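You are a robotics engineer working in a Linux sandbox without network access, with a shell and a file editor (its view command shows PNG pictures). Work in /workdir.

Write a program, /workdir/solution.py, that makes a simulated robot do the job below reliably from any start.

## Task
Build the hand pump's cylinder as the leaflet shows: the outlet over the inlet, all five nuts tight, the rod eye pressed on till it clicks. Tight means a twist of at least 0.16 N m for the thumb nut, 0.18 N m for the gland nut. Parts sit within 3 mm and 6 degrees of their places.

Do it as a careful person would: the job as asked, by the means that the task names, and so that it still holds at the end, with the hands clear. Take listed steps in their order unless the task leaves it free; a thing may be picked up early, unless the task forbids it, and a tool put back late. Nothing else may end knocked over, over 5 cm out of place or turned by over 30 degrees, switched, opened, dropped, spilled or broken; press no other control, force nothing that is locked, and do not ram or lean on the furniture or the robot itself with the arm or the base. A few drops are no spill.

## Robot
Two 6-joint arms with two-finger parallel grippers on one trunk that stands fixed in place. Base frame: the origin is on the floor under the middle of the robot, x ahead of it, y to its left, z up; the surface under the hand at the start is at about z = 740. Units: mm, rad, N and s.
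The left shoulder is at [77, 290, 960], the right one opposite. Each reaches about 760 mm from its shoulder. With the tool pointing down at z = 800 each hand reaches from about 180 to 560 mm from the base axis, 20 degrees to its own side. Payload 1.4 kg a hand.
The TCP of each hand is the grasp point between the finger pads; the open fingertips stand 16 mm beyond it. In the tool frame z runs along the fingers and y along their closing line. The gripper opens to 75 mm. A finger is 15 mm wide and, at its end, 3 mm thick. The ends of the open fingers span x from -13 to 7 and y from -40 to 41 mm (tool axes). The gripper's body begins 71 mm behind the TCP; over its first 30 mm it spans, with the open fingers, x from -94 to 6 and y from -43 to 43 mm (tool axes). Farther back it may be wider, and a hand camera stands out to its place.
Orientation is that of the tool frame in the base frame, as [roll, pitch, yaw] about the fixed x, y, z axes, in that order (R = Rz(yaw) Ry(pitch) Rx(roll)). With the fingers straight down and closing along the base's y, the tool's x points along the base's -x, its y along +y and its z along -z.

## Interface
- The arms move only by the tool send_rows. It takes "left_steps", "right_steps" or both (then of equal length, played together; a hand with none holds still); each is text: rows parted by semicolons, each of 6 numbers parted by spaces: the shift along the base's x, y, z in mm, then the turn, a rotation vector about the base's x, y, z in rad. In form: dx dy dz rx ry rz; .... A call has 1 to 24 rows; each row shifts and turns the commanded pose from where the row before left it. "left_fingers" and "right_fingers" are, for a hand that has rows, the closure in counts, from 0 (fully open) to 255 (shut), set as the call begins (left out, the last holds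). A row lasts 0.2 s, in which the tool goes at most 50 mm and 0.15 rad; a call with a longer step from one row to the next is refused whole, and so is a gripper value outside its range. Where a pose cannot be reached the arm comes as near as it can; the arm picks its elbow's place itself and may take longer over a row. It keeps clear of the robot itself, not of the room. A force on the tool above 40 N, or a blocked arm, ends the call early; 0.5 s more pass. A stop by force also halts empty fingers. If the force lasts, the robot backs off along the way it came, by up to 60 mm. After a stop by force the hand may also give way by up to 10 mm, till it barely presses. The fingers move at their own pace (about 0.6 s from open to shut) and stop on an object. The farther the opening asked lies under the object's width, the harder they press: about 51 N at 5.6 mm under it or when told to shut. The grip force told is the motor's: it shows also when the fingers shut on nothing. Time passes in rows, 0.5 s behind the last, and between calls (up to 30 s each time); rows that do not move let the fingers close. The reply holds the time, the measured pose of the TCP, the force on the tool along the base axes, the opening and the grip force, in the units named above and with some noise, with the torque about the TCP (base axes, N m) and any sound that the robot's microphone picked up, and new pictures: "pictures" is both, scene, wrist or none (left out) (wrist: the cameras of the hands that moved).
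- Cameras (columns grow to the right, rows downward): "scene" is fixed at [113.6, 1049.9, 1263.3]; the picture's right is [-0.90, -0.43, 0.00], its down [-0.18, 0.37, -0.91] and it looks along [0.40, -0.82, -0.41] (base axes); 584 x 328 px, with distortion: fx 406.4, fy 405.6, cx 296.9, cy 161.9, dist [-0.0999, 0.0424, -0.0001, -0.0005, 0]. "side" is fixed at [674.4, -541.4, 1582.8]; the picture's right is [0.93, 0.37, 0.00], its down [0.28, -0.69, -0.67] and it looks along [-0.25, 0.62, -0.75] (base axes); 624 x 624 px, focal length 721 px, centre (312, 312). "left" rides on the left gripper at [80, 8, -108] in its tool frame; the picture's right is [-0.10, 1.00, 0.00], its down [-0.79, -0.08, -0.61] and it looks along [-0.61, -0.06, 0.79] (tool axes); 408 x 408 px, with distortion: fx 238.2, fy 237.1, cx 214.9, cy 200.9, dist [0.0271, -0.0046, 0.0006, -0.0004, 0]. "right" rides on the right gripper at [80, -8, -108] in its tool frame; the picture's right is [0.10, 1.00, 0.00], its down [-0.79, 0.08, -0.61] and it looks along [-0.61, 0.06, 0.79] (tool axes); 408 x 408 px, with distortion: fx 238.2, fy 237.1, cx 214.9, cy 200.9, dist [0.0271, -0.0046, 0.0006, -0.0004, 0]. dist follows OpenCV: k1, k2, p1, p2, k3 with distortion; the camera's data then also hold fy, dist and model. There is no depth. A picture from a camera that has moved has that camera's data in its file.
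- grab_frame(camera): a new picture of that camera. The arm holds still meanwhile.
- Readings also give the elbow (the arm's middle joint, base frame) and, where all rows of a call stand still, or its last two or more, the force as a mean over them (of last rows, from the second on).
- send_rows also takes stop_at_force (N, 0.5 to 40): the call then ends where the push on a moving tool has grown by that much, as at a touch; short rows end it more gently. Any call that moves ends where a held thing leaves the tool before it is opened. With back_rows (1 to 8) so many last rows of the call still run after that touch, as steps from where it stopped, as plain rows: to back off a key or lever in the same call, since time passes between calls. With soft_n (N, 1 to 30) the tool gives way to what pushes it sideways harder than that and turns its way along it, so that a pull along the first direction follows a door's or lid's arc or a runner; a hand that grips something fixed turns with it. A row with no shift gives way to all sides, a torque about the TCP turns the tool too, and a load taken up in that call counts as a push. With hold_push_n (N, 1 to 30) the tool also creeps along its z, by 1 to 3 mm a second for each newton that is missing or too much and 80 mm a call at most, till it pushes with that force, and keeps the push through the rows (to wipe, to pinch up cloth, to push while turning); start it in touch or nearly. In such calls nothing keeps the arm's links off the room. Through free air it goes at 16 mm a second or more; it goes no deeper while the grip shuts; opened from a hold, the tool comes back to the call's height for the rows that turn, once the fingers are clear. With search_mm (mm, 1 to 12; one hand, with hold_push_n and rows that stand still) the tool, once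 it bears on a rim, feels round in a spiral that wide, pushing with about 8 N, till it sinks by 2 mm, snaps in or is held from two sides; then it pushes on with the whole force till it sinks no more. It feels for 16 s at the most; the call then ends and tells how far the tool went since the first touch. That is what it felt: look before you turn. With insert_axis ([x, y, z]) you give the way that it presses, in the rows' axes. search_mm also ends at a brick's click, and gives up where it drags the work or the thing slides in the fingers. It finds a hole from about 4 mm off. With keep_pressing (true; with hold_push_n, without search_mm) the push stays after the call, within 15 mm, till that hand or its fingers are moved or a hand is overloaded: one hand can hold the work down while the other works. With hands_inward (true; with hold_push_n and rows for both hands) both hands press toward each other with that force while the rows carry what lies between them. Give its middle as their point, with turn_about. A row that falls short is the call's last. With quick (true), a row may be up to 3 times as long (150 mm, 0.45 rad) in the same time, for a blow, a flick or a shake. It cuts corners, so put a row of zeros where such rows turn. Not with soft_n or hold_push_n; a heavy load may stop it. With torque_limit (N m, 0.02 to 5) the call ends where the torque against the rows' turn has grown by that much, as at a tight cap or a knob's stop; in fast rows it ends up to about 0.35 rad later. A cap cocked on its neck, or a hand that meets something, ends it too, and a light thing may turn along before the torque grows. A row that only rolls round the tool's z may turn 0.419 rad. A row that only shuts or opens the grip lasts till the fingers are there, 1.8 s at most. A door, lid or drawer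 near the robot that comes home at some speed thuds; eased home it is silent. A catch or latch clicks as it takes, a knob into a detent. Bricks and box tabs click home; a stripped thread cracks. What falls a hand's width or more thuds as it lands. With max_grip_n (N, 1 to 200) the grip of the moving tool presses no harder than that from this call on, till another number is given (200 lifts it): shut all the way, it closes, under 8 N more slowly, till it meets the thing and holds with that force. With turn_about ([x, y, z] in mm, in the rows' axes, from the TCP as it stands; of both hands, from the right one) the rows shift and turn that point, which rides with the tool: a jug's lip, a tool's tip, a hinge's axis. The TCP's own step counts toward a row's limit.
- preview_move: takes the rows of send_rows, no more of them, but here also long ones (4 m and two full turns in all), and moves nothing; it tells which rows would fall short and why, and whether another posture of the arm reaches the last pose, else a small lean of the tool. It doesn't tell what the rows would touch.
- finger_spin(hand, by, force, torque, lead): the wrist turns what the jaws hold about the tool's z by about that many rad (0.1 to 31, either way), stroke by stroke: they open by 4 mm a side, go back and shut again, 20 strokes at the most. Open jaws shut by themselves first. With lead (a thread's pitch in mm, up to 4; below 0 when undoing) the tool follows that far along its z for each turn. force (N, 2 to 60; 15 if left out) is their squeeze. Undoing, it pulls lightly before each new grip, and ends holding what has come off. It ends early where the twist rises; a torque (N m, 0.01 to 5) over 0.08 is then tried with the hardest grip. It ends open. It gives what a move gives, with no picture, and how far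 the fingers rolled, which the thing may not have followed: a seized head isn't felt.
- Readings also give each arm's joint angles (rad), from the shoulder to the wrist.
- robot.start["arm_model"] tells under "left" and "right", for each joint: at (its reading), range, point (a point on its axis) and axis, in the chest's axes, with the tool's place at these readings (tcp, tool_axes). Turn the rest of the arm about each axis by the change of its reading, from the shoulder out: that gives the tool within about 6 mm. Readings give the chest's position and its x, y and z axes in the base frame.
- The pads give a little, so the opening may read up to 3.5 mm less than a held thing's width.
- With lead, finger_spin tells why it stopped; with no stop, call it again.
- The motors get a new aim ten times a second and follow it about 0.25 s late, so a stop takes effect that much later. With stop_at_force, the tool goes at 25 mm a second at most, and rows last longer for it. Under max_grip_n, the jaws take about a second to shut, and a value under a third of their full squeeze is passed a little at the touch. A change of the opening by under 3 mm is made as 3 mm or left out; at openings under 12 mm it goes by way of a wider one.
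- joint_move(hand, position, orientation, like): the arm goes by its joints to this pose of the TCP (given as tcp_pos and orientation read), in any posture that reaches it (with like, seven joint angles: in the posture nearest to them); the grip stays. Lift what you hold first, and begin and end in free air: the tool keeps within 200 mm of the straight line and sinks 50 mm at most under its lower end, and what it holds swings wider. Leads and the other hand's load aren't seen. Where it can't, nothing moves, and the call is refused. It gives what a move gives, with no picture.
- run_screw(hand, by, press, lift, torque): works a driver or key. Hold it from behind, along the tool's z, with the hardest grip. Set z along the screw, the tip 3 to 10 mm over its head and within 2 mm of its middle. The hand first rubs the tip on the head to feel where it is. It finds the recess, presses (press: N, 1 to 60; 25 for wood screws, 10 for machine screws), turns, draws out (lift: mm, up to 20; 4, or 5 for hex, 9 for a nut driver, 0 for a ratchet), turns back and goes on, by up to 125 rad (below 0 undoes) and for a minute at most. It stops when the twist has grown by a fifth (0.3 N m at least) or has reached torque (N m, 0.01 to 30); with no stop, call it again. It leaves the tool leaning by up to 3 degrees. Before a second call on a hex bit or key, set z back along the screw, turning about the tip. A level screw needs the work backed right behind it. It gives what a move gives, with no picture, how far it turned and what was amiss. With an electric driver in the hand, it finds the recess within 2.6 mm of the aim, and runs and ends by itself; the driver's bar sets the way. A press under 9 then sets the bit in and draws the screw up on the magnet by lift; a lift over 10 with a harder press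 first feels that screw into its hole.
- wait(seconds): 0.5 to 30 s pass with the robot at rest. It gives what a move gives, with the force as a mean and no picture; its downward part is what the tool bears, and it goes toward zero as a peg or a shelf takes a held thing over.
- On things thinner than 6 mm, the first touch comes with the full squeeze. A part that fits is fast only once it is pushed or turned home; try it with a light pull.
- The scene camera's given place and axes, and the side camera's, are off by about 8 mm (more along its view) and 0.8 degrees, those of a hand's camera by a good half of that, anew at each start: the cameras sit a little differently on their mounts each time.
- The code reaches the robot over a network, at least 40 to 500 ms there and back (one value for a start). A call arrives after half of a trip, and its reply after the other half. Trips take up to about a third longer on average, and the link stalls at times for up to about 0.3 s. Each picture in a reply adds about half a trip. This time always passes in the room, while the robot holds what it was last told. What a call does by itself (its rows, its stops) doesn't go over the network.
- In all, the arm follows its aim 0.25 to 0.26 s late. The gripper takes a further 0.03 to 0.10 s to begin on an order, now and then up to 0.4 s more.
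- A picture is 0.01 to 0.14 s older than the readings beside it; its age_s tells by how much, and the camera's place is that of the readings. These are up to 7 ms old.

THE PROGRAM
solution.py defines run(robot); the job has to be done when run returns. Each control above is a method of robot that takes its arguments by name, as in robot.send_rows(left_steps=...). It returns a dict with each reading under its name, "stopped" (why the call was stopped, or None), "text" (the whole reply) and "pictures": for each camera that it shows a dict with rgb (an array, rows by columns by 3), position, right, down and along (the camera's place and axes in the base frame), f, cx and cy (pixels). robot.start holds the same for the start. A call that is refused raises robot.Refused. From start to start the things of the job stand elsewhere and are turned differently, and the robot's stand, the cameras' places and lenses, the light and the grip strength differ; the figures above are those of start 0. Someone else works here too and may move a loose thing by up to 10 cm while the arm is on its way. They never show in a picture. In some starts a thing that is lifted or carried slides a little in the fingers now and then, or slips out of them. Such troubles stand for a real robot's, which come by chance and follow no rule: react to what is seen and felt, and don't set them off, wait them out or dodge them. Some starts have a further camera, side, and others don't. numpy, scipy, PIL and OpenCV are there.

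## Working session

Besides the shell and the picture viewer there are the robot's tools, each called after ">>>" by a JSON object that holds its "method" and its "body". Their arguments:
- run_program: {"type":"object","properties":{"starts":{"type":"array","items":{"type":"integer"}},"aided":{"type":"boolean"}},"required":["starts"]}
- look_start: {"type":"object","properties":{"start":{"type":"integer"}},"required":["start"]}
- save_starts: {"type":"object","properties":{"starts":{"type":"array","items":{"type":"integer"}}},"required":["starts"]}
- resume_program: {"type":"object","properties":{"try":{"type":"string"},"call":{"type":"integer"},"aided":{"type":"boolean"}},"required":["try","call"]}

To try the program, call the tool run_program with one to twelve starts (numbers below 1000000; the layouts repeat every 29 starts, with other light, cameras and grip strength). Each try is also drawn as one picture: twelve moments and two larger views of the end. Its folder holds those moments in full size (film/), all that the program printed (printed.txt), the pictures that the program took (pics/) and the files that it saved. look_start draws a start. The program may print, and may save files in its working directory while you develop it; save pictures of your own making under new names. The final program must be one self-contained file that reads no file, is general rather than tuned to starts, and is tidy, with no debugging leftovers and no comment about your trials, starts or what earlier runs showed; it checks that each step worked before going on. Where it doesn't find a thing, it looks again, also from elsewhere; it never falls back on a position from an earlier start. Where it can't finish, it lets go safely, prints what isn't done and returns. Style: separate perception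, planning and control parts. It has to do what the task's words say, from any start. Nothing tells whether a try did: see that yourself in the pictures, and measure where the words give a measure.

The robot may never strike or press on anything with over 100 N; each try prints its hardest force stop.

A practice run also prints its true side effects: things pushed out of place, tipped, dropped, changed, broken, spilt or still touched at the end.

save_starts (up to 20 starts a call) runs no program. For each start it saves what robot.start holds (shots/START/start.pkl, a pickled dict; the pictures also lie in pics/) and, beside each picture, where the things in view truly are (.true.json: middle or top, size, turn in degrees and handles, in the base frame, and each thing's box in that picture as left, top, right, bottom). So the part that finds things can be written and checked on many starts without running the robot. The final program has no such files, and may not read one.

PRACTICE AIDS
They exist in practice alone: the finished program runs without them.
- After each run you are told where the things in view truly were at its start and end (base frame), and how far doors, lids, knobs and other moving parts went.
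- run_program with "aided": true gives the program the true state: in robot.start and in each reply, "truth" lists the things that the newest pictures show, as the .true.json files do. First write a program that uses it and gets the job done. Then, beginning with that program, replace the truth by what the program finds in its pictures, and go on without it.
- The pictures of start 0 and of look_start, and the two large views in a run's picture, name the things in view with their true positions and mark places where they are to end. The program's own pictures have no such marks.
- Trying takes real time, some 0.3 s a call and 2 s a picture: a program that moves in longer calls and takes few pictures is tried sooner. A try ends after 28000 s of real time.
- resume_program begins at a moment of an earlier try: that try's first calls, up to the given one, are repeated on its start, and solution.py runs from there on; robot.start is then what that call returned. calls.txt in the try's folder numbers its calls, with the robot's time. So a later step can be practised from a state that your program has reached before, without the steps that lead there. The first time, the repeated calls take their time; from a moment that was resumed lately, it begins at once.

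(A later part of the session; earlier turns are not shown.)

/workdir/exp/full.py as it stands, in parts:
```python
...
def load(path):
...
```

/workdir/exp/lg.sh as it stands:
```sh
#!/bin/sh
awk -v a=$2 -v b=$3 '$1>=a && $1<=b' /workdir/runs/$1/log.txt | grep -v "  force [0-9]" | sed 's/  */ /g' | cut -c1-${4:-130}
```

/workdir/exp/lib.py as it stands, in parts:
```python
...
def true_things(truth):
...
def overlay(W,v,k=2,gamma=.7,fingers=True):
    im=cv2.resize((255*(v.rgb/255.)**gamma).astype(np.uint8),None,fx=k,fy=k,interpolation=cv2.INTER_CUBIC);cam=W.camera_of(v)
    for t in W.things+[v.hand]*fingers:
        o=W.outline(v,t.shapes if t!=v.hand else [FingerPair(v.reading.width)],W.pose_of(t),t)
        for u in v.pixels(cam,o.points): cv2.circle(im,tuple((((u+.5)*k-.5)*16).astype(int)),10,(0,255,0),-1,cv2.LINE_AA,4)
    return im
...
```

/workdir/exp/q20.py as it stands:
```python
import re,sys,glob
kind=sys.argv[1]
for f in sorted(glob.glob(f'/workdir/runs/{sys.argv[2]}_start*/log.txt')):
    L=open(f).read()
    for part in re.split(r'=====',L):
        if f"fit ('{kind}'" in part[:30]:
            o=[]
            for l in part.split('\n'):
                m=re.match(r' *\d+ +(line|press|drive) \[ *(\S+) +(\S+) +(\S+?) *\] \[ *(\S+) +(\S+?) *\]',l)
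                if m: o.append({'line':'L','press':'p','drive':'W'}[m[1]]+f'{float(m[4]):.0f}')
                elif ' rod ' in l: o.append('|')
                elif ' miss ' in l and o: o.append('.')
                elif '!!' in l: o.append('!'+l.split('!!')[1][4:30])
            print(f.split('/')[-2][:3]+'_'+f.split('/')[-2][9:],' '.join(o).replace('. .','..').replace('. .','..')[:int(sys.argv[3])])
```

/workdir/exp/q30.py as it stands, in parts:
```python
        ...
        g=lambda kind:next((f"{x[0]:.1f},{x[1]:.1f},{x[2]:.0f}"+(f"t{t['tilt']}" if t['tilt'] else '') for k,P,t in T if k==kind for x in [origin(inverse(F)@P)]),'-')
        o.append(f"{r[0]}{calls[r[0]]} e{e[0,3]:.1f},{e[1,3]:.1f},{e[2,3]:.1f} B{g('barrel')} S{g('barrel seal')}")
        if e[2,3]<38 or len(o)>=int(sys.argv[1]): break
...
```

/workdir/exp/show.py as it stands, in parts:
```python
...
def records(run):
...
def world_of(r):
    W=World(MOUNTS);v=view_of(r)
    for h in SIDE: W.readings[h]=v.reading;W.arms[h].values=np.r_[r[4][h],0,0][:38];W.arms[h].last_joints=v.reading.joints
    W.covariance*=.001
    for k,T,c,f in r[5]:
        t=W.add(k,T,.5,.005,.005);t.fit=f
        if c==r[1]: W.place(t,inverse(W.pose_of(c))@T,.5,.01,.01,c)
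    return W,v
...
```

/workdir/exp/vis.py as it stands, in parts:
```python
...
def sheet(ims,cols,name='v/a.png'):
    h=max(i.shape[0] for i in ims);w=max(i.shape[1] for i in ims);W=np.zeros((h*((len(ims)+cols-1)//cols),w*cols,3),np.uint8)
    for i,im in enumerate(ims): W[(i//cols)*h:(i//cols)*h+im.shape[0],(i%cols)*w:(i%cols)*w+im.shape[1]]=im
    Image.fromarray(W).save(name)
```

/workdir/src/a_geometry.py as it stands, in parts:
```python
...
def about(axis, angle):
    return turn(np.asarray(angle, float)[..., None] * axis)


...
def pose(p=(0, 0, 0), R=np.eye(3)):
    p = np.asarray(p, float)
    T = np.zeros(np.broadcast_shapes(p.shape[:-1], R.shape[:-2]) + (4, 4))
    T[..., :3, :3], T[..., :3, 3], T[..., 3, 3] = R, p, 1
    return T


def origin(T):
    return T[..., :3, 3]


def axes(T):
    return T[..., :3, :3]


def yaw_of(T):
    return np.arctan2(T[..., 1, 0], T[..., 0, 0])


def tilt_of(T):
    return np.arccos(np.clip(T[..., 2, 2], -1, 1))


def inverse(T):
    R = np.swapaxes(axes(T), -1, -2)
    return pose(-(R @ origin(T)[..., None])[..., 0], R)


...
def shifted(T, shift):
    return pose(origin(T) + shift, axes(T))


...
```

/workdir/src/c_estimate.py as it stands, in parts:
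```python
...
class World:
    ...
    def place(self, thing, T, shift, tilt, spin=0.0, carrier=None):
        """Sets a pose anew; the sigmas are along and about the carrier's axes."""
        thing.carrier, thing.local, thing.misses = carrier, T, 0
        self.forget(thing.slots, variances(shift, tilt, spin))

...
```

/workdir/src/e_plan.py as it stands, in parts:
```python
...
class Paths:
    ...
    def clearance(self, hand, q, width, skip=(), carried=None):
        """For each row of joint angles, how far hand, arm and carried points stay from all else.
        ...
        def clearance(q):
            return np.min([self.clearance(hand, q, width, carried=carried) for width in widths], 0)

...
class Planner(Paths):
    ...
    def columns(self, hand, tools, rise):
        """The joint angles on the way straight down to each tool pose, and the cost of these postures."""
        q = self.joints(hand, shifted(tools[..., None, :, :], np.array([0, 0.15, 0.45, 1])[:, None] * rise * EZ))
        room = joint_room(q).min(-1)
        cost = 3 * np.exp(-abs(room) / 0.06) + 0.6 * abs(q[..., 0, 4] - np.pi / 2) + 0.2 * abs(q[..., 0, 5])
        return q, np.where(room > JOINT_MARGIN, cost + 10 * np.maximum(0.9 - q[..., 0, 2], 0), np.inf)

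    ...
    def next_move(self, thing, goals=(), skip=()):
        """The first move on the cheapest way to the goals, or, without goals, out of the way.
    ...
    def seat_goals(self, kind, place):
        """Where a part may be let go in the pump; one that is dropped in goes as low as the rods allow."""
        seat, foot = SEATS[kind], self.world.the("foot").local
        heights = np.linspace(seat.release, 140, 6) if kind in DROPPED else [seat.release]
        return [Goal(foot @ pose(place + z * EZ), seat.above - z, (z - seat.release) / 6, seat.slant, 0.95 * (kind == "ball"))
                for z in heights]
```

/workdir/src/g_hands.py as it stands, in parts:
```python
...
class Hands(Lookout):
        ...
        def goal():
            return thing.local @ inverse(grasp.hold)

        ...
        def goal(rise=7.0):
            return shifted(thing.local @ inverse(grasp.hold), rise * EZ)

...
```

```bash
cd /workdir/exp; export OMP_NUM_THREADS=1; cat show.py; ./lg.sh 041_start26 350 392 120 | grep -v miss; ./lg.sh 041_start26 441 470 120| grep -v miss;  python show.py 041_start26 382:barrel:110 383:barrel:110 405:barrel:110 405:barrel:110r 500:barrel:110 500:barrel:110r
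```

```text
"""show.py run call[:kind[:half]] ... : overlays of logged views"""
from lib import *
import lib
lib.log=lambda *a:None
def records(run):
    d=glob.glob(f'/workdir/runs/{run}*')[0] if not os.path.isdir(f'/workdir/runs/{run}') else f'/workdir/runs/{run}';R=[];f=open(d+'/views.pkl','rb')
    while True:
        try: R.append(pickle.load(f))
        except Exception: break
    out=[]
    for h in SIDE:
        P=sorted(glob.glob(d+f'/pics/*_{h}.png'),key=lambda p:int(os.path.basename(p).split('_')[0]));Q=[r for r in R if r[1]==h]
        out+=[r+(p,) for r,p in zip(Q[::-1],P[::-1])]
    return sorted(out,key=lambda r:r[0])
def view_of(r): return View(r[1],dict(r[2],rgb=np.array(Image.open(r[-1]).convert('RGB'))),Reading(*r[3]))
def world_of(r):
    W=World(MOUNTS);v=view_of(r)
    for h in SIDE: W.readings[h]=v.reading;W.arms[h].values=np.r_[r[4][h],0,0][:38];W.arms[h].last_joints=v.reading.joints
    W.covariance*=.001
    for k,T,c,f in r[5]:
        t=W.add(k,T,.5,.005,.005);t.fit=f
        if c==r[1]: W.place(t,inverse(W.pose_of(c))@T,.5,.01,.01,c)
    return W,v
if __name__=='__main__':
    R=records(sys.argv[1]);ims=[]
    for a in sys.argv[2:]:
        raw=a.endswith('r') and a[-2] in ':0123456789';a=(a[:-1] if raw else a).split(':');r=min(R,key=lambda r:abs(r[0]-int(a[0])));W,v=world_of(r)
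        if len(a)>1 and a[1] and not W.every(a[1].replace('_',' ')): W,v=world_of(r[:5]+(next(x for x in R if x[0]>r[0] and a[1].replace('_',' ') in [t[0] for t in x[5]])[5],)+r[6:])
        if len(a)>1 and a[1]:
            half=int(a[2]) if len(a)>2 and a[2] else 50;k=max(1,200//half);cam=W.camera_of(v)
            th=min(W.every(a[1].replace('_',' ')),key=lambda t:norm(W.middle_of(t)-origin(W.pose_of(v.hand))));u=np.clip(v.pixels(cam,W.middle_of(th)).astype(int),half,408-half)
            if raw: W.things=[]
            im=overlay(W,v,k,fingers=not raw)[(u[1]-half)*k:(u[1]+half)*k,(u[0]-half)*k:(u[0]+half)*k].copy()
        else:
            if raw: W.things=[]
            im=overlay(W,v,1,fingers=not raw)
        cv2.putText(im,str(r[0]),(3,14),0,.5,(255,255,0));ims.append(im)
    sheet(ims,min(4,len(ims)))
 350 width 52.2
 351 held ((0.6), (1.3), 214) [ 0.15 -0.37 -0.06 0. 0. -0. ] 52.2
 353 chose 0.57 12.74 [ 0.04 7.02 34.34] 29.05 [-0.04 0.48]
 353 lever [1. 0.09 0. ] 3.95
 357 line [-0.37 16.88 46.98] [-0. -0.1] [1.1, 1.0, 0.9] 52.2 
 358 line [-0.52 10.47 48.03] [ 0.2 -2.1] [3.4, 0.8, -0.7] 52.2 
 360 chose 0.51 7.02 [ 0.79 2.51 29.53] 15.78 [0.04 0.27]
 361 chose 0.59 6.89 [ 0.12 5.49 34.9 ] 28.69 [-0.01 0.48]
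 361 lever [1. 0.02 0. ] 3.95
 365 line [ 0.01 13.69 44.86] [0.1 0.5] [0.6, -0.3, 1.5] 52.2 
 366 line [ 0.61 10.53 46.99] [-0.4 -2. ] [2.9, 0.1, -0.5] 52.2 
 368 chose 0.49 3.62 [ 4.37 3.41 36.17] 29.91 [0.46 0.19]
 369 chose 0.53 1.56 [ 0.72 0.29 31.27] 9.91 [-0.09 0.15]
 375 moved barrel [-4.45 -0.32 0.05 -0. 0.04 -0. ] 0.53 7.08 0.77
 378 moved barrel [-3.96 -0.34 0.15 -0. 0.04 -0. ] 0.58 10.66 0.79
 381 moved barrel [-6.63 -0.6 0.1 -0.01 0.06 -0. ] 0.51 6.83 0.82
 382 line [-2.35 10.63 48.96] [ 0.9 -2.2] [1.6, 1.0, 4.5] 52.2 
 383 press [-2.15 22.68 43.45] [ 0.4 -3.3] [0.3, -0.3, 9.3] 52.2 
 385 drive [ 0.11 17.64 44.58] [ 0.5 -2.9] [-1.1, 2.0, -0.3] 52.2 
 386 moved barrel [-6.91 -0.81 -1.83 0. 0.13 0. ] 0.39 1.76 0.52
 386 press [ 1.23 11.02 42.19] [0.9 5.2] [1.5, 1.3, 1.1] 52.2 
 388 drive [ 1.16 9.53 46.71] [-0.4 -1.9] [-0.2, 0.6, 4.9] 52.0 
 389 drive [-1.27 -2.35 43.04] [0. 0.9] [0.8, -0.1, -1.8] 52.2 
 392 moved barrel [ 0.69 -1.32 -0.69 -0.02 0.03 -0.01] 0.58 20.3 0.72
 441 press [ 6.03 14.35 54.09] [-0.9 -3.6] [-5.1, -0.1, 4.9] 52.0 out of reach
 442 !! the barrel was stopped on its way in: out of reach.
 445 put [-3.71 -2.37 -4.36 -0.01 0.01 0.01]
 447 gone barrel
 451 large barrel 0 0.05 [368. 520. 740.]
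 451 large barrel 90 0.16 [380.73 542.48 766.7 ]
 453 fits [(0.4), (0.46)]
 453 move barrel left [ 5.89 80. 0.15] from [380.53 544.22 766.75] 90 to [382. 612. 740.]
 454 hover barrel ((0.34), (4.7), 131)
 457 width 52.8
 458 held ((0.68), (22.3), 149) [-1.06 1.57 -0.08 -0. 0. 0.01] 52.8
 461 put [ 0.39 -0.72 0.21 -0.01 0. -0.01]
 463 move barrel left [ 2.94 20. 0.09] from [383.64 612. 740.02] 0 to None
 464 hover barrel ((0.59), (0.9), 195)
 467 width 52.6
 468 held ((0.6), (1.3), 213) [ 0.04 0.28 -0.28 -0. 0. 0. ] 52.6
 470 chose 0.82 8.77 [-0.54 -2.95 39.27] 12.66 [0.01 0.22]
```

View /workdir/v/a.png

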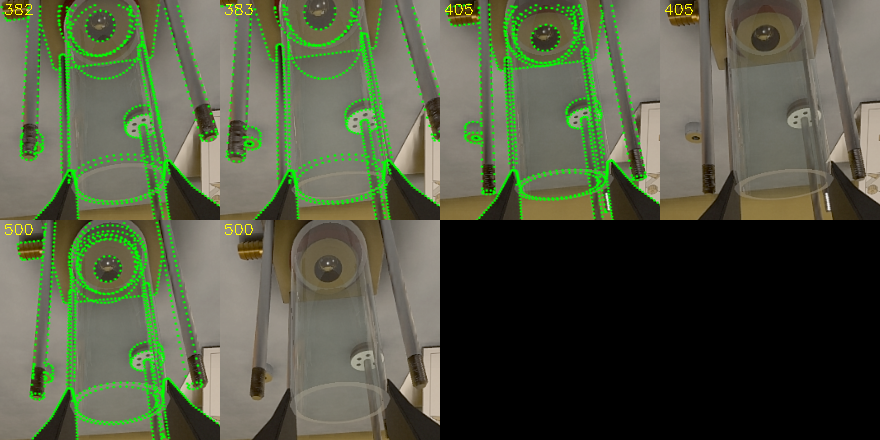

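```bash
cd /workdir/exp; export OMP_NUM_THREADS=1; cat > q31.py <<'E'
from show import *
R=records(sys.argv[1]);ims=[]
for c in sys.argv[2:]:
    r=min(R,key=lambda r:abs(r[0]-int(c)));W,v=world_of(r);im=overlay(W,v,2)[:620,160:660].copy();cv2.putText(im,str(r[0]),(3,14),0,.5,(255,255,0));ims.append(im)
    print(r[0],[(t.kind,t.fit and (round(t.fit[0],2),t.fit[1],round(t.fit[2],1))) for t in W.things if t.kind in('foot','barrel','barrel seal')],origin(W.the('foot').local),np.degrees(yaw_of(W.the('foot').local)).round(1),[(origin(P),t['yaw'],t['tilt']) for k,P,t in true_things(r[6]) if k=='foot'])
sheet(ims,3)
E
python q31.py 041_start26 353 405 500
```

```text
353 [('foot', (np.float64(0.62), 412, np.float64(0.4))), ('barrel seal', (np.float64(0.51), 92, np.float64(2.2))), ('barrel', (np.float64(0.82), 214, np.float64(0.0)))] [375.32 240.02 739.58] -89.6 [(array([375. , 240.5, 740. ]), -90.0, 0)]
405 [('foot', (np.float64(0.7), 441, np.float64(0.6))), ('barrel seal', (np.float64(0.46), 56, np.float64(1.1))), ('barrel', (np.float64(0.7), 205, np.float64(0.6)))] [375.25 239.95 739.61] -89.6 [(array([375. , 240.5, 740. ]), -90.0, 0)]
500 [('foot', (np.float64(0.68), 454, np.float64(11.1))), ('barrel seal', (np.float64(0.43), 105, np.float64(3.0))), ('barrel', (np.float64(0.62), 211, np.float64(1.8)))] [367.25 240.24 737.21] -90.3 [(array([365. , 240.5, 740. ]), -90.0, 0)]
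```

View /workdir/v/a.png

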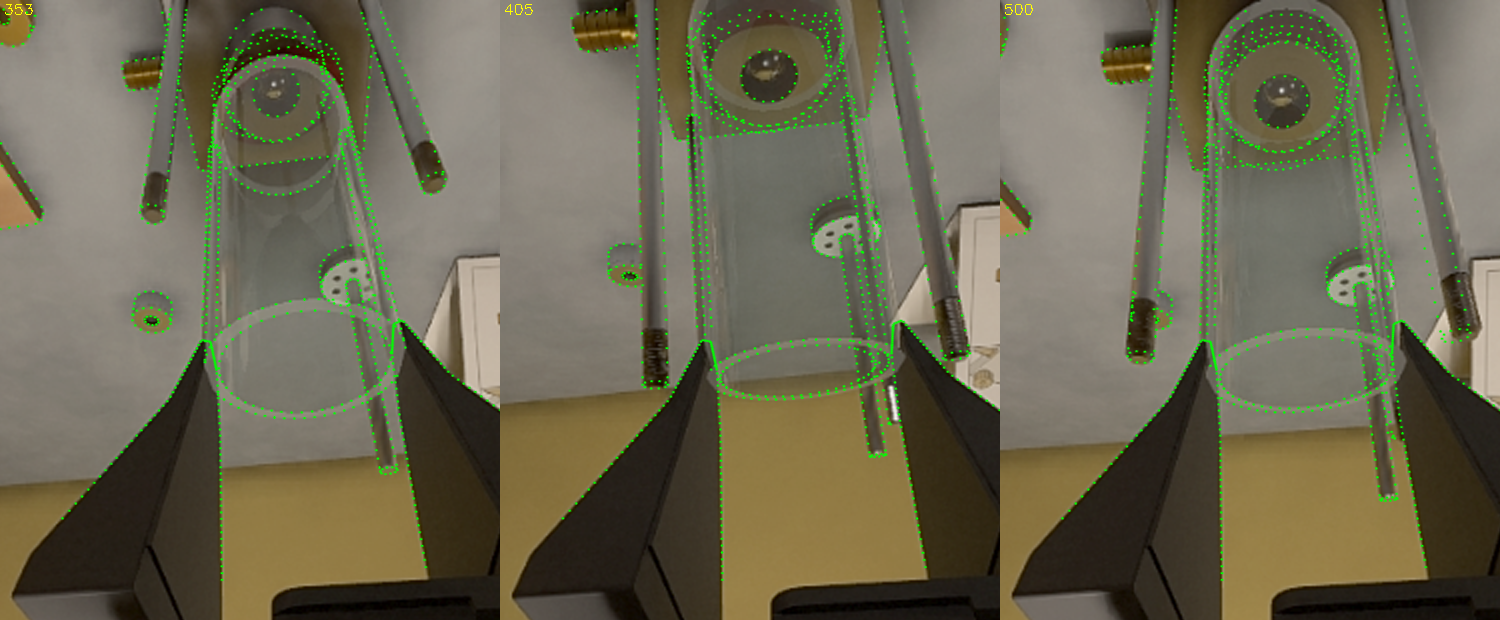

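```bash
cd /workdir/exp; export OMP_NUM_THREADS=1; a=$(grep "===== 3 " ../runs/041_start20/log.txt | awk '{print $1}'); ./lg.sh 041_start20 $a $((a+45)) 130 | grep -v miss; h=$(awk -v a=$a '$1>=a && /held/ {print $1; exit}' ../runs/041_start20/log.txt); python show.py 041_start20 $h $((h+1)) $((h+6)); cp ../v/a.png ../v/b.png; python show.py 041_start25 295 299; python -c "
from lib import *
sheet([np.array(Image.open(f'/workdir/v/{n}.png')) for n in 'ba'],1)"
```

```text
 226 released ((0.58), (1.0), 163) [-0.1 0.11 28.55]
 226 ===== 3 fit ('piston',) 733.1
 226 !! the piston cannot be reached.
 231 large piston 0 0.13 [466. 412. 740.]
 231 large piston 97 0.43 [465.07 435. 764.53]
 233 fits [(0.76), (0.58)]
 233 !! the piston cannot be reached.
 237 large piston 0 0.11 [482. 370. 740.]
 237 large piston 97 0.36 [465.07 435. 764.53]
 239 fits [(0.67), (0.73)]
 239 !! the piston cannot be reached.
 243 large piston 0 0.11 [484. 370. 740.]
 243 large piston 97 0.39 [465.07 435. 764.53]
 245 fits [(0.51), (0.76)]
 245 !! the piston cannot be reached.
 249 large piston 0 0.11 [484. 368. 740.]
 249 large piston 97 0.37 [461.07 435. 764.53]
 251 fits [(0.7), (0.67)]
 251 !! the piston cannot be reached.
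```

View /workdir/v/a.png

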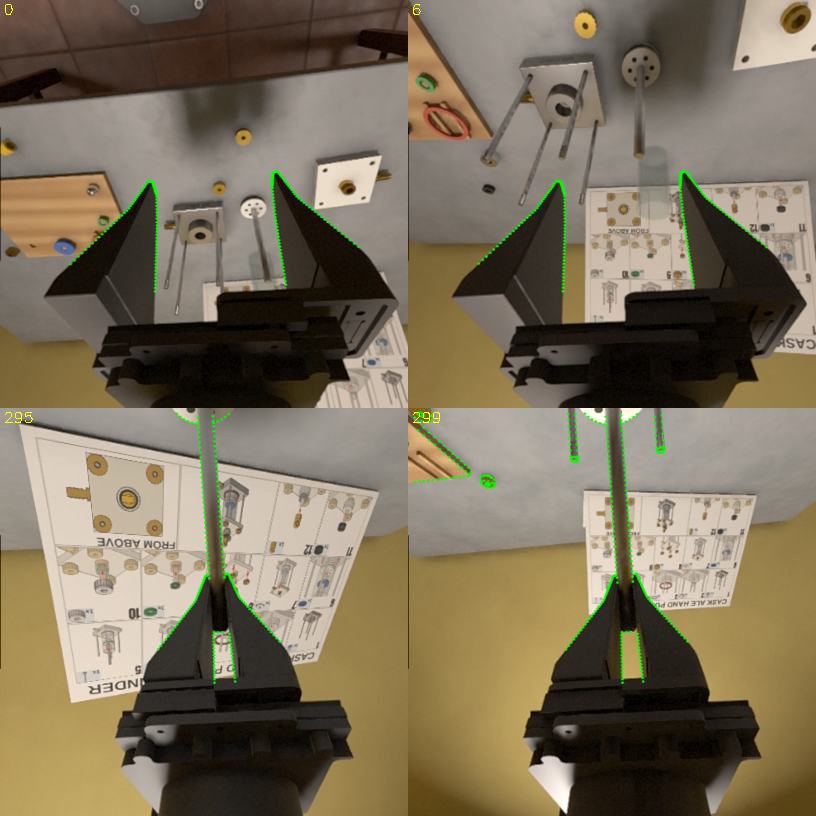

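```bash
cd /workdir/exp; export OMP_NUM_THREADS=1; a=$(grep "move piston" ../runs/041_start20/log.txt | head -1| awk '{print $1}'); ./lg.sh 041_start20 $a $((a+30)) 130 | grep -v miss; h=$(awk -v a=$a '$1>=a && /held/ {print $1; exit}' ../runs/041_start20/log.txt); python show.py 041_start20 $h $((h+1)) $((h+6)); echo; grep -h -B3 "slipped\|left the fingers" ../runs/0{35,37,41}_start*/log.txt | grep -v "miss\|width\|^--" | sed 's/  */ /g' | cut -c1-120 | head -40; for f in ../runs/0{35,37,41}_start*; do echo -n "$(basename $f | sed 's/_start/_/'):$(grep -c 'slipped\|left the fingers' $f/log.txt)/$(grep ' moved ' $f/log.txt | grep -vc 'foot') "; done
```

```text
 79 site [376. 204. 740.] ['piston']
 79 move piston left [ 1.67 20. 0.09] from [499.99 187.36 740.62] 0 to [406. 516. 740.]
 80 hover piston ((0.75), (3.1), 133)
 83 width 8.7
 84 moved piston [-5. 1.18 -5.65 -0.01 -0.01 -0. ] 0.38 3.18 0.54
 84 held ((0.53), (1.5), 156) [ 6.85 -0.57 2.26 0. 0.01 -0. ] 8.7
 88 !! something is under the piston.
 92 !! something is under the piston.
 96 !! something is under the piston.
 99 put [ 2.91 0.56 5.07 0. -0.01 -0. ]
 101 !! the piston is to be looked for where it was put.
 105 large piston 0 0.1 [434. 364. 740.]
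 105 large piston 97 0.38 [465.07 435. 764.53]
 107 fits [(0.7), (0.8)]
 107 site [376. 204. 740.] []
 108 hover foot ((0.74), (0.1), 463)

 303 [303] stopped in row 6 (left hand): the held thing left the tool; the commanded pose is now the measured one
 304 held ((0.07), (7.9), 308) [0. 0. 0. 0. 0. 0.] 0.0
 304 !! the head slipped out of the fingers.
1071 [1071] stopped in row 6 (left hand): the held thing left the tool; the commanded pose is now the measured one
1072 held ((0.31), (5.7), 63) [0. 0. 0. 0. 0. 0.] 0.0
1072 !! the gland nut slipped out of the fingers.
 325 [325] stopped in row 6 (left hand): the held thing left the tool; the commanded pose is now the measured one
 326 held ((0.3), (2.5), 200) [-0.53 -0.82 0.39 0. -0.01 -0. ] 0.0
 326 !! the barrel slipped out of the fingers.
 338 [338] stopped in row 6 (left hand): the held thing left the tool; the commanded pose is now the measured one
 339 held ((0.31), (2.1), 198) [-1.5 -1.13 -0.3 0.01 0.01 -0. ] 0.0
 339 !! the barrel slipped out of the fingers.
 224 [224] stopped in row 5 (left hand): the held thing left the tool; the commanded pose is now the measured one
 225 surprise [ -4. 17. -11. -15. -13. -10.] [0.2, 0.0, 0.3]
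 225 !! the left arm was stopped on its way: stopped in row 5 (left hand): the held thing left the tool; the commanded p
 225 !! the barrel slipped out of the fingers.
035_0:0/16 035_1:0/0 035_2:0/1 035_3:0/1 035_4:0/4 035_5:0/0 035_6:0/0 035_7:0/0 035_8:0/3 035_9:0/0 037_10:0/0 037_11:0/0 037_12:0/0 037_13:0/0 037_14:0/0 037_15:0/1 037_16:0/0 037_17:0/0 037_18:0/2 037_19:0/0 041_13:0/1 041_16:0/0 041_17:0/4 041_20:0/2 041_21:0/0 041_22:0/2 041_23:1/2 041_24:1/2 041_25:0/1 041_26:2/16 041_27:1/0 041_28:0/1 
```

View /workdir/v/a.png

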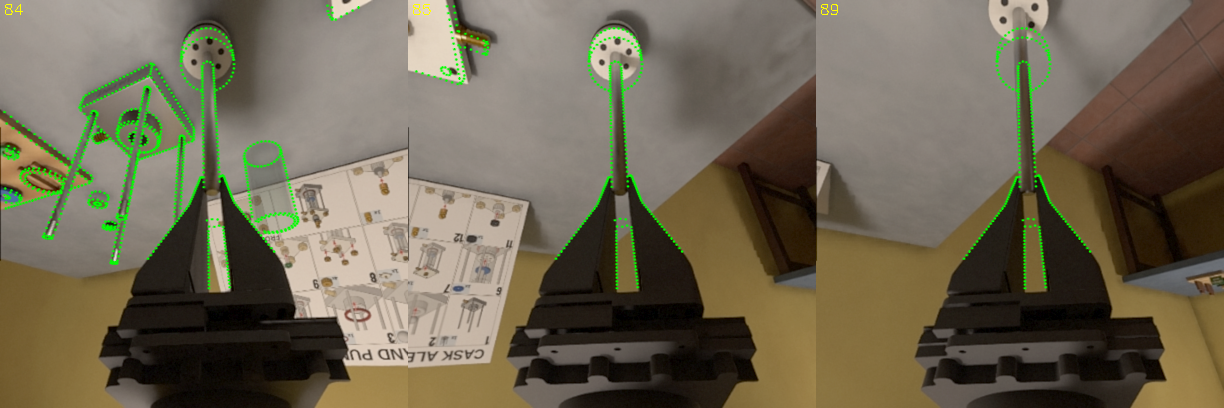

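```bash
cd /workdir/exp; export OMP_NUM_THREADS=1; ./lg.sh 041_start22 1135 1182 130 | grep -v miss; ls ../runs/041_start22/ck* ../runs/041_start20/ck* ../runs/041_start27/ck*| xargs -n1 basename | tr '\n' ' '; python show.py 041_start22 1146:buffer:50 1146:buffer:50r 1163:buffer:50
```

```text
1136 spanner 0.0 4.01
1141 [1141] stopped in row 4 (left hand): the torque grew by the amount asked; the commanded pose is now the measured one
1144 stroke 164.39 0.12 [-0.03, -0.13, -0.35] [0.7, 1.5, 1.0] 28.4 d pose is now the measured one [-1.15 0.22 -0. ] [-0.24 0.78]
1146 ===== 19 fit ('buffer',) 2874.3
1146 move buffer left [ 2.31 10. 0.31] from [345.67 -49.25 740.33] 0 to None
1148 hover buffer ((0.87), (1.0), 63)
1151 width 20.9
1152 held ((0.61), (1.1), 50) [-0.27 0.01 0.06 -0. -0. 0. ] 20.7
1152 !! the buffer cannot be placed as it is held.
1155 put [-1.87 1.17 0.26 0.01 0. -0. ]
1157 gone buffer
1163 spot [360. -44. 752.] [('buffer', (0.73), 0), ('buffer', (0.34), 94), ('gland nut', (0.1), 173)]
1163 move buffer left [ 2.34 10. 0.34] from [355.95 -45.13 740.09] 0 to None
1164 hover buffer ((0.89), (0.7), 61)
1167 width 21.1
1168 held ((0.58), (1.1), 51) [-0.37 -0.05 0.03 -0. -0. 0. ] 20.9
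1168 !! the buffer cannot be placed as it is held.
1171 put [ 0.8 -0.07 -0.15 0. -0. 0. ]
1173 gone buffer
1179 spot [362. -48. 752.] [('buffer', (0.77), 1), ('buffer', (0.35), 93), ('gland nut', (0.15), 13)]
1179 move buffer left [ 2.34 10. 0.34] from [358.42 -47.57 740.03] 0 to None
1180 hover buffer ((0.86), (0.9), 61)
ck_139.pkl ck_175.pkl ck_226.pkl ck_58.pkl ck_1002.pkl ck_1066.pkl ck_1083.pkl ck_1146.pkl ck_145.pkl ck_193.pkl ck_296.pkl ck_329.pkl ck_368.pkl ck_401.pkl ck_447.pkl ck_491.pkl ck_514.pkl ck_54.pkl ck_557.pkl ck_600.pkl ck_644.pkl ck_680.pkl ck_725.pkl ck_930.pkl ck_133.pkl ck_182.pkl ck_218.pkl 
```

View /workdir/v/a.png

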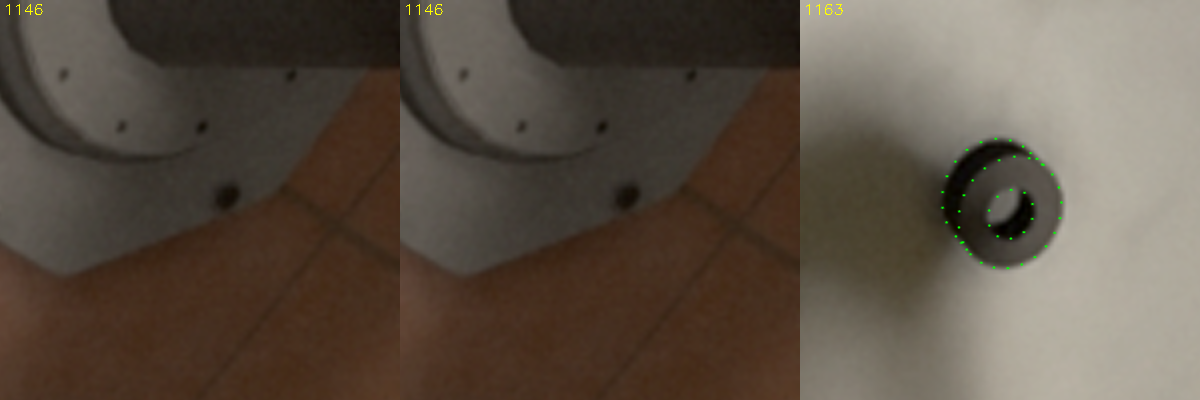

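```bash
cd /workdir/exp; export OMP_NUM_THREADS=1; cat > q32.py <<'E'
from full import *
lib.log=lambda *a:None
n,k,job=load('../runs/041_start22/ck_1146.pkl');W=job.world;P=job.planner
for t in W.things:
    if t.carrier: print(t.kind,origin(t.local),np.degrees(tilt_of(t.local)).round(1))
b=W.the('buffer');goals=P.seat_goals('buffer',np.zeros(3));g,s=P.next_move(b,goals)
W.place(b,g.hold,.5,.01,.01,'left');goal=goals[0]
level=pose(origin(goal.pose),about(EZ,np.radians(np.arange(0,360,15)))@axes(goal.pose));tools=level@inverse(b.local)
q,c=P.columns('left',shifted(tools,3*EZ),goal.rise-3);print(c);a=np.isfinite(c)
for w in (22,31,38): print(w,[P.clearance('left',q[a][:,l],w,[b]).max().round(1) for l in range(4)])
E
python q32.py
```

```text
head [  0.47   0.26 138.95] 0.8
piston [ 0.77 -0.01 44.77] 0.2
barrel [ 0.69 -0.82 28.46] 0.4
thumb nut [-33.81 -33.02 158.37] 0.9
thumb nut [ 33.91  34.88 157.68] 1.0
gland seal [  0.96   0.32 203.36] 1.8
disc [-0.23  0.92 57.6 ] 1.4
barrel seal [ 0.09 -1.16 39.43] 20.3
thumb nut [ 34.17 -32.89 158.8 ] 0.5
ball [ 0.  0. 23.] 0.0
thumb nut [-33.92  34.9  157.58] 1.0
gland nut [  0.21   0.42 164.36] 1.9
[ inf  inf  inf 1.35 0.83 0.56 0.39 0.27 0.18 0.1  0.08 0.16 0.26 0.38 0.56 0.87 1.42  inf  inf  inf  inf  inf  inf  inf]
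22 [np.float64(1.2), np.float64(1.2), np.float64(4.6), np.float64(24.1)]
31 [np.float64(5.7), np.float64(5.7), np.float64(7.4), np.float64(24.7)]
38 [np.float64(9.1), np.float64(9.2), np.float64(10.3), np.float64(25.7)]
```

```bash
cd /workdir/exp; export OMP_NUM_THREADS=1; python q20.py 'gland seal' '0[34][157]' 220; for r in 041_start17 041_start22; do a=$(grep "===== 15 " ../runs/$r/log.txt | awk '{print $1}');b=$(grep "===== 16 " ../runs/$r/log.txt | awk '{print $1}'); ./lg.sh $r $a $((b-1)) 110 | grep -v "miss\|hover\|width"| tail -22; done
```

```text
035_2 L207 p207 W208 W208 . L206 p206 W206 W206 . L206 p204 p204 p204 p204 p203 p200 p198 p194 p184 p179 p179 p179
035_6 L204 p204 p204 p202 p201 p201 p195 p186 p176
037_10 L205 p205 W205 W204 p204 p204 p200 p195 p186 p176
037_12 ! gland seal cannot be reac .... L205 p204 p204 p204 p202 p199 p196 p190 p181 p173
037_17 L205 p205 W205 W205 . L205 p205 W205 W204 p204 p204 p203 p201 p199 p194 p186 p179 p179 p179
037_18 L206 p206 W206 W205 . L205 p205 W204 p204 p204 p203 p203 p199 p192 p179 p174
041_13 L206 p206 W206 W206 . L204 p204 p204 p201 p196 p186 p178
041_16 L204 p204 p204 p202 p202 p201 p200 p200 p193 p184 p174
041_17 L207 p207 W207 W207 ... L205 p205 W205 W205 .. L207 p206 W207 W207 ... L207 p199 p204 p206 p206 p206 p206 p204 p203 p203 p203
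041_21 L206 p205 W205 W204 p205 p204 p202 p199 p194 p186 p179 p178 p178
041_22 L206 p206 W206 W206 .. L206 p205 W205 W206 ....... L207 p204 p204 p204 p203 p203 p202 p202 p202 p202
041_23 L204 p204 p204 p202 p203 p201 p199 p197 p193 p186 p174
041_24 L205 p204 p205 p204 p201 p200 p196 p190 p177
041_25 L205 p205 W205 W205 . L205 p204 p204 p204 p199 p193 p183 p173
041_28 L203 p203 p203 p203 p198 p190 p179 p176
 941 line [ 1.01 2.3 205.38] [0.4 1. ] [0.2, 0.4, 4.0] 18.4 
 942 press [ 0.99 2.38 205.27] [0.4 0.6] [-1.0, 1.2, 5.8] 18.4 
 943 drive [ 1.09 2.25 205.2 ] [0.4 0.7] [1.2, -3.6, 0.2] 18.4 
 944 drive [ 1.03 2.23 205.16] [0.3 0.5] [2.5, -0.2, 2.1] 18.4 
 951 line [ -0.62 -1.7 207.14] [0.4 1.4] [-1.6, 1.2, 5.1] 18.4 
 952 press [ -0.68 -1.33 206.16] [0.4 0.6] [-2.4, 1.0, 10.5] 18.4 
 953 drive [ -0.62 -1.34 206.53] [0.3 0.9] [-2.3, 0.3, 1.4] 18.4 
 954 drive [ 0.28 -1.62 206.75] [0.3 1.2] [-0.5, 1.1, 1.3] 18.4 
 964 line [ 0.29 0.21 206.56] [0.5 1. ] [-1.7, 0.1, 4.2] 18.4 
 965 moved gland seal [ 3.54 -2.53 -1.74 -0.11 -0.2 -0. ] 0.33 0.59 0.5
 965 press [ 1.33 4.68 199.02] [ -1.2 -12.4] [-1.8, 1.6, 10.9] 18.7 
 967 moved gland seal [-2.09 1.54 5.09 -0.18 -0.3 -0. ] 0.51 0.2 0.7
 967 press [ 0.11 0.34 204.45] [ -2. -20.9] [-0.7, 0.5, 1.9] 18.0 
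 968 press [ -0.04 -0.13 206.11] [ 0. -3.] [-1.9, 1.3, 4.1] 18.0 
 969 press [ 0.16 -0.4 205.92] [ 0. -2.9] [0.6, -0.7, 8.1] 18.0 
 970 press [ -0.25 -0.5 206.13] [ 0.2 -2.8] [0.7, -1.7, 12.8] 18.0 
 971 press [ 0.19 -0.86 205.82] [ 0.2 -3.1] [1.4, -1.3, 16.3] 18.0 
 972 moved gland seal [ 0.4 -0.33 1.35 -0.13 -0.2 -0. ] 0.49 3.18 0.69
 972 press [ -0.39 -1.08 204.44] [ -3. -17.6] [2.8, -1.5, 19.0] 18.0 
 973 press [ 0.07 -1.15 202.93] [ -3.5 -18.4] [3.4, -2.0, 20.6] 18.0 
 974 press [ 0.01 -1.23 202.51] [ -3.7 -19.1] [1.9, -0.1, 20.3] 18.0 
 975 press [ -0.4 -1.11 202.69] [ -3.9 -19.4] [3.0, -2.9, 21.2] 18.0 
 940 put [-0.3 1.98 2.63 0. 0. 0. ]
 942 move gland seal left [ 3. 10. 0.7] from [ 345.83 -107.11 739.99] 0 to None
 949 held ((0.83), (0.7), 46) [-0.51 -0.02 -0.2 -0. 0. 0. ] 18.9
 954 line [ 1.94 1.26 206.39] [-0.8 0.7] [-0.4, -0.3, 3.4] 18.9 
 955 press [ 1.26 1.18 206.17] [-0.6 0.7] [0.9, 1.0, 3.4] 18.9 
 956 drive [ 0.92 0.66 205.78] [-1.1 0.7] [0.7, -0.8, 2.9] 18.9 
 957 drive [ 0.17 0.47 205.9 ] [-1. 0.6] [2.5, -0.1, 2.4] 18.9 
 964 line [ -0.19 1.26 205.58] [-0.8 1. ] [1.6, 0.4, 6.4] 18.9 
 965 press [ 0.1 1.34 205.45] [-0.4 0.5] [1.4, 0.0, 5.7] 18.9 
 966 drive [ 0.26 0.89 205.48] [-1. 0.7] [-1.1, -0.3, 1.2] 18.9 
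 967 drive [ 1.03 0.6 205.51] [-1.1 0.5] [-1.0, 1.0, 1.5] 18.9 
 989 line [ 3.76 -2.33 206.84] [-1. 1.1] [2.7, -0.4, 3.0] 18.9 
 990 moved gland seal [ 0.34 0.37 1.4 0.27 -0.32 -0.01] 0.44 1.47 0.73
 990 press [ 3.38 -2.41 203.59] [ 22.1 -11.6] [-1.0, -1.3, 5.7] 18.9 
 992 press [ 1. 0.59 204.28] [ 3.9 -7.4] [-1.7, 0.1, 1.9] 18.8 
 993 press [ 0.89 -0.08 203.61] [ 4.2 -8. ] [-1.4, -1.0, 3.7] 18.8 
 994 press [ 1.18 -0.15 202.9 ] [ 4.4 -8.1] [-0.9, -1.3, 7.8] 18.8 
 995 press [ 1.58 -0.8 202.7 ] [ 4. -7.9] [0.0, 0.1, 10.6] 18.8 
 996 press [ 1.64 -0.5 202.27] [ 3.7 -8. ] [2.0, -0.4, 14.5] 18.8 
 997 press [ 1.33 -0.65 202.18] [ 3.6 -8. ] [2.7, 0.2, 17.2] 18.8 
 998 press [ 1.7 -0.38 202.06] [ 3.7 -8. ] [2.4, 0.1, 18.5] 18.8 
 999 press [ 1.53 -0.26 201.84] [ 3.9 -8.3] [3.7, 0.4, 18.8] 18.8 
```

```bash
cd /workdir/exp; for f in ../runs/0{35,37,41}_start*; do grep -A1 ' moved ' $f/log.txt | grep -v '^--' | sed 's/  */ /g' | awk -v r=$(basename $f | sed 's/_start/_/') '/ moved /{ if($0!~/foot/){m=$0} else m=""; next} m!="" && $2!~/press|line|drive/ {print r, m, "->", $2; m=""}' | grep -v "barrel .*miss" ; done; for f in ../runs/041_start*; do grep ' held ' $f/log.txt | grep -v stopped | tr -d '[]' | awk -v r=$(basename $f | sed 's/_start/_/') '($6^2+$7^2+$8^2>4 || $9^2+$10^2>0.0016) {print r,$0}' | sed 's/  */ /g'; done | head -30; grep -h "slid\|slip" ../runs/041_start2[0-7]/calls.txt | cut -c1-200 | head -3; ls ../runs/041_start20
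```

```text
035_0  119 moved barrel seal [ 1.18 0.86 1.49 -0.1 0.03 -0.03] 0.48 25.19 0.84 -> held
035_2  215 moved ball [ 3.8 -1.95 -4.75 0.01 0.02 0. ] 0.64 0.14 0.84 -> miss
035_3  135 moved barrel seal [-0.5 0.42 -3.46 0.08 0.07 0.02] 0.53 28.47 0.94 -> put
035_8  106 moved barrel seal [ 3.9 2.14 1.18 -0.12 0.02 -0.03] 0.32 9.13 0.75 -> held
035_8  326 moved piston [ 0.27 -0.6 -4.38 -0.03 0.15 0. ] 0.63 11.87 0.82 -> put
037_15  220 moved ball [-0.5 2.4 -5.16 -0.03 -0.01 0. ] 0.42 0.44 0.74 -> held
037_18  386 moved barrel seal [ 3.07 -2.32 2.2 -0.08 0.05 -0.05] 0.45 18.9 0.78 -> held
037_18  714 moved thumb nut [ 0.81 0.58 -5.24 -0.01 0.01 -0. ] 0.21 1.0 0.87 -> put
041_20  84 moved piston [-5. 1.18 -5.65 -0.01 -0.01 -0. ] 0.38 3.18 0.54 -> held
041_20  157 moved barrel seal [ 3.15 1.2 1.86 -0.24 0.04 -0.08] 0.31 7.33 0.82 -> held
041_23  978 moved buffer [ 3.33 1.66 0.86 -0.11 0.17 -0. ] 0.51 1.69 0.65 -> held
041_23  979 moved buffer [ 0.26 0.34 -2.05 0.12 -0.17 -0. ] 0.53 0.21 0.77 -> put
041_25  143 moved barrel seal [ 2.2 0.81 1.68 -0.11 0.04 -0.03] 0.39 12.24 0.83 -> held
041_13 107 held ((0.8), (24.2), 157) -3.15 0.36 -0.6 0.02 0. -0.01 4.9
041_13 844 held None 0. 0. 0. 0. 0. 0. 15.4
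041_13 871 held ((0.66), (1.8), 88) 0.15 0.01 0.13 0.01 0.04 0. 17.1
041_17 997 held ((0.84), (4.3), 65) -0.21 0.08 -0.54 0. 0.06 -0. 28.6
041_20 84 held ((0.53), (1.5), 156) 6.85 -0.57 2.26 0. 0.01 -0. 8.7
041_20 157 held ((0.82), (0.0), 162) -3.84 0.03 -0.51 0.23 0.12 -0. 4.8
041_21 121 held ((0.91), (21.9), 143) -3.08 0.36 -1.38 0.01 -0. 0. 5.3
041_21 918 held None 0. 0. 0. 0. 0. 0. 33.3
041_21 936 held ((0.74), (8.2), 90) -1.45 0.19 -0.17 -0.01 0.07 -0. 17.2
041_22 151 held ((0.8), (8.0), 148) -1.94 0.25 -0.71 0. -0. -0. 5.0
041_23 129 held ((0.82), (23.1), 143) -3.08 0.45 -0.43 0.02 -0. -0.01 4.8
041_23 978 held ((0.65), (0.1), 61) -3.21 -0.49 2.06 -0.01 0.21 0.01 20.8
041_23 1016 held None 0. 0. 0. 0. 0. 0. 17.0
041_25 143 held ((0.84), (0.0), 159) -2.77 0.02 -0.78 0.09 0.07 -0. 5.0
041_27 206 held ((0.92), (16.0), 139) -2.47 0.46 -1.09 0.01 -0. -0. 5.2
041_28 92 held ((0.85), (15.1), 142) -2.71 0.49 -0.37 -0. 0. 0. 3.7
041_28 901 held None 0. 0. 0. 0. 0. 0. 33.3
calls.txt
ck_139.pkl
ck_175.pkl
ck_226.pkl
ck_58.pkl
film
film.png
log.txt
pics
printed.txt
solution.py
views.pkl
```

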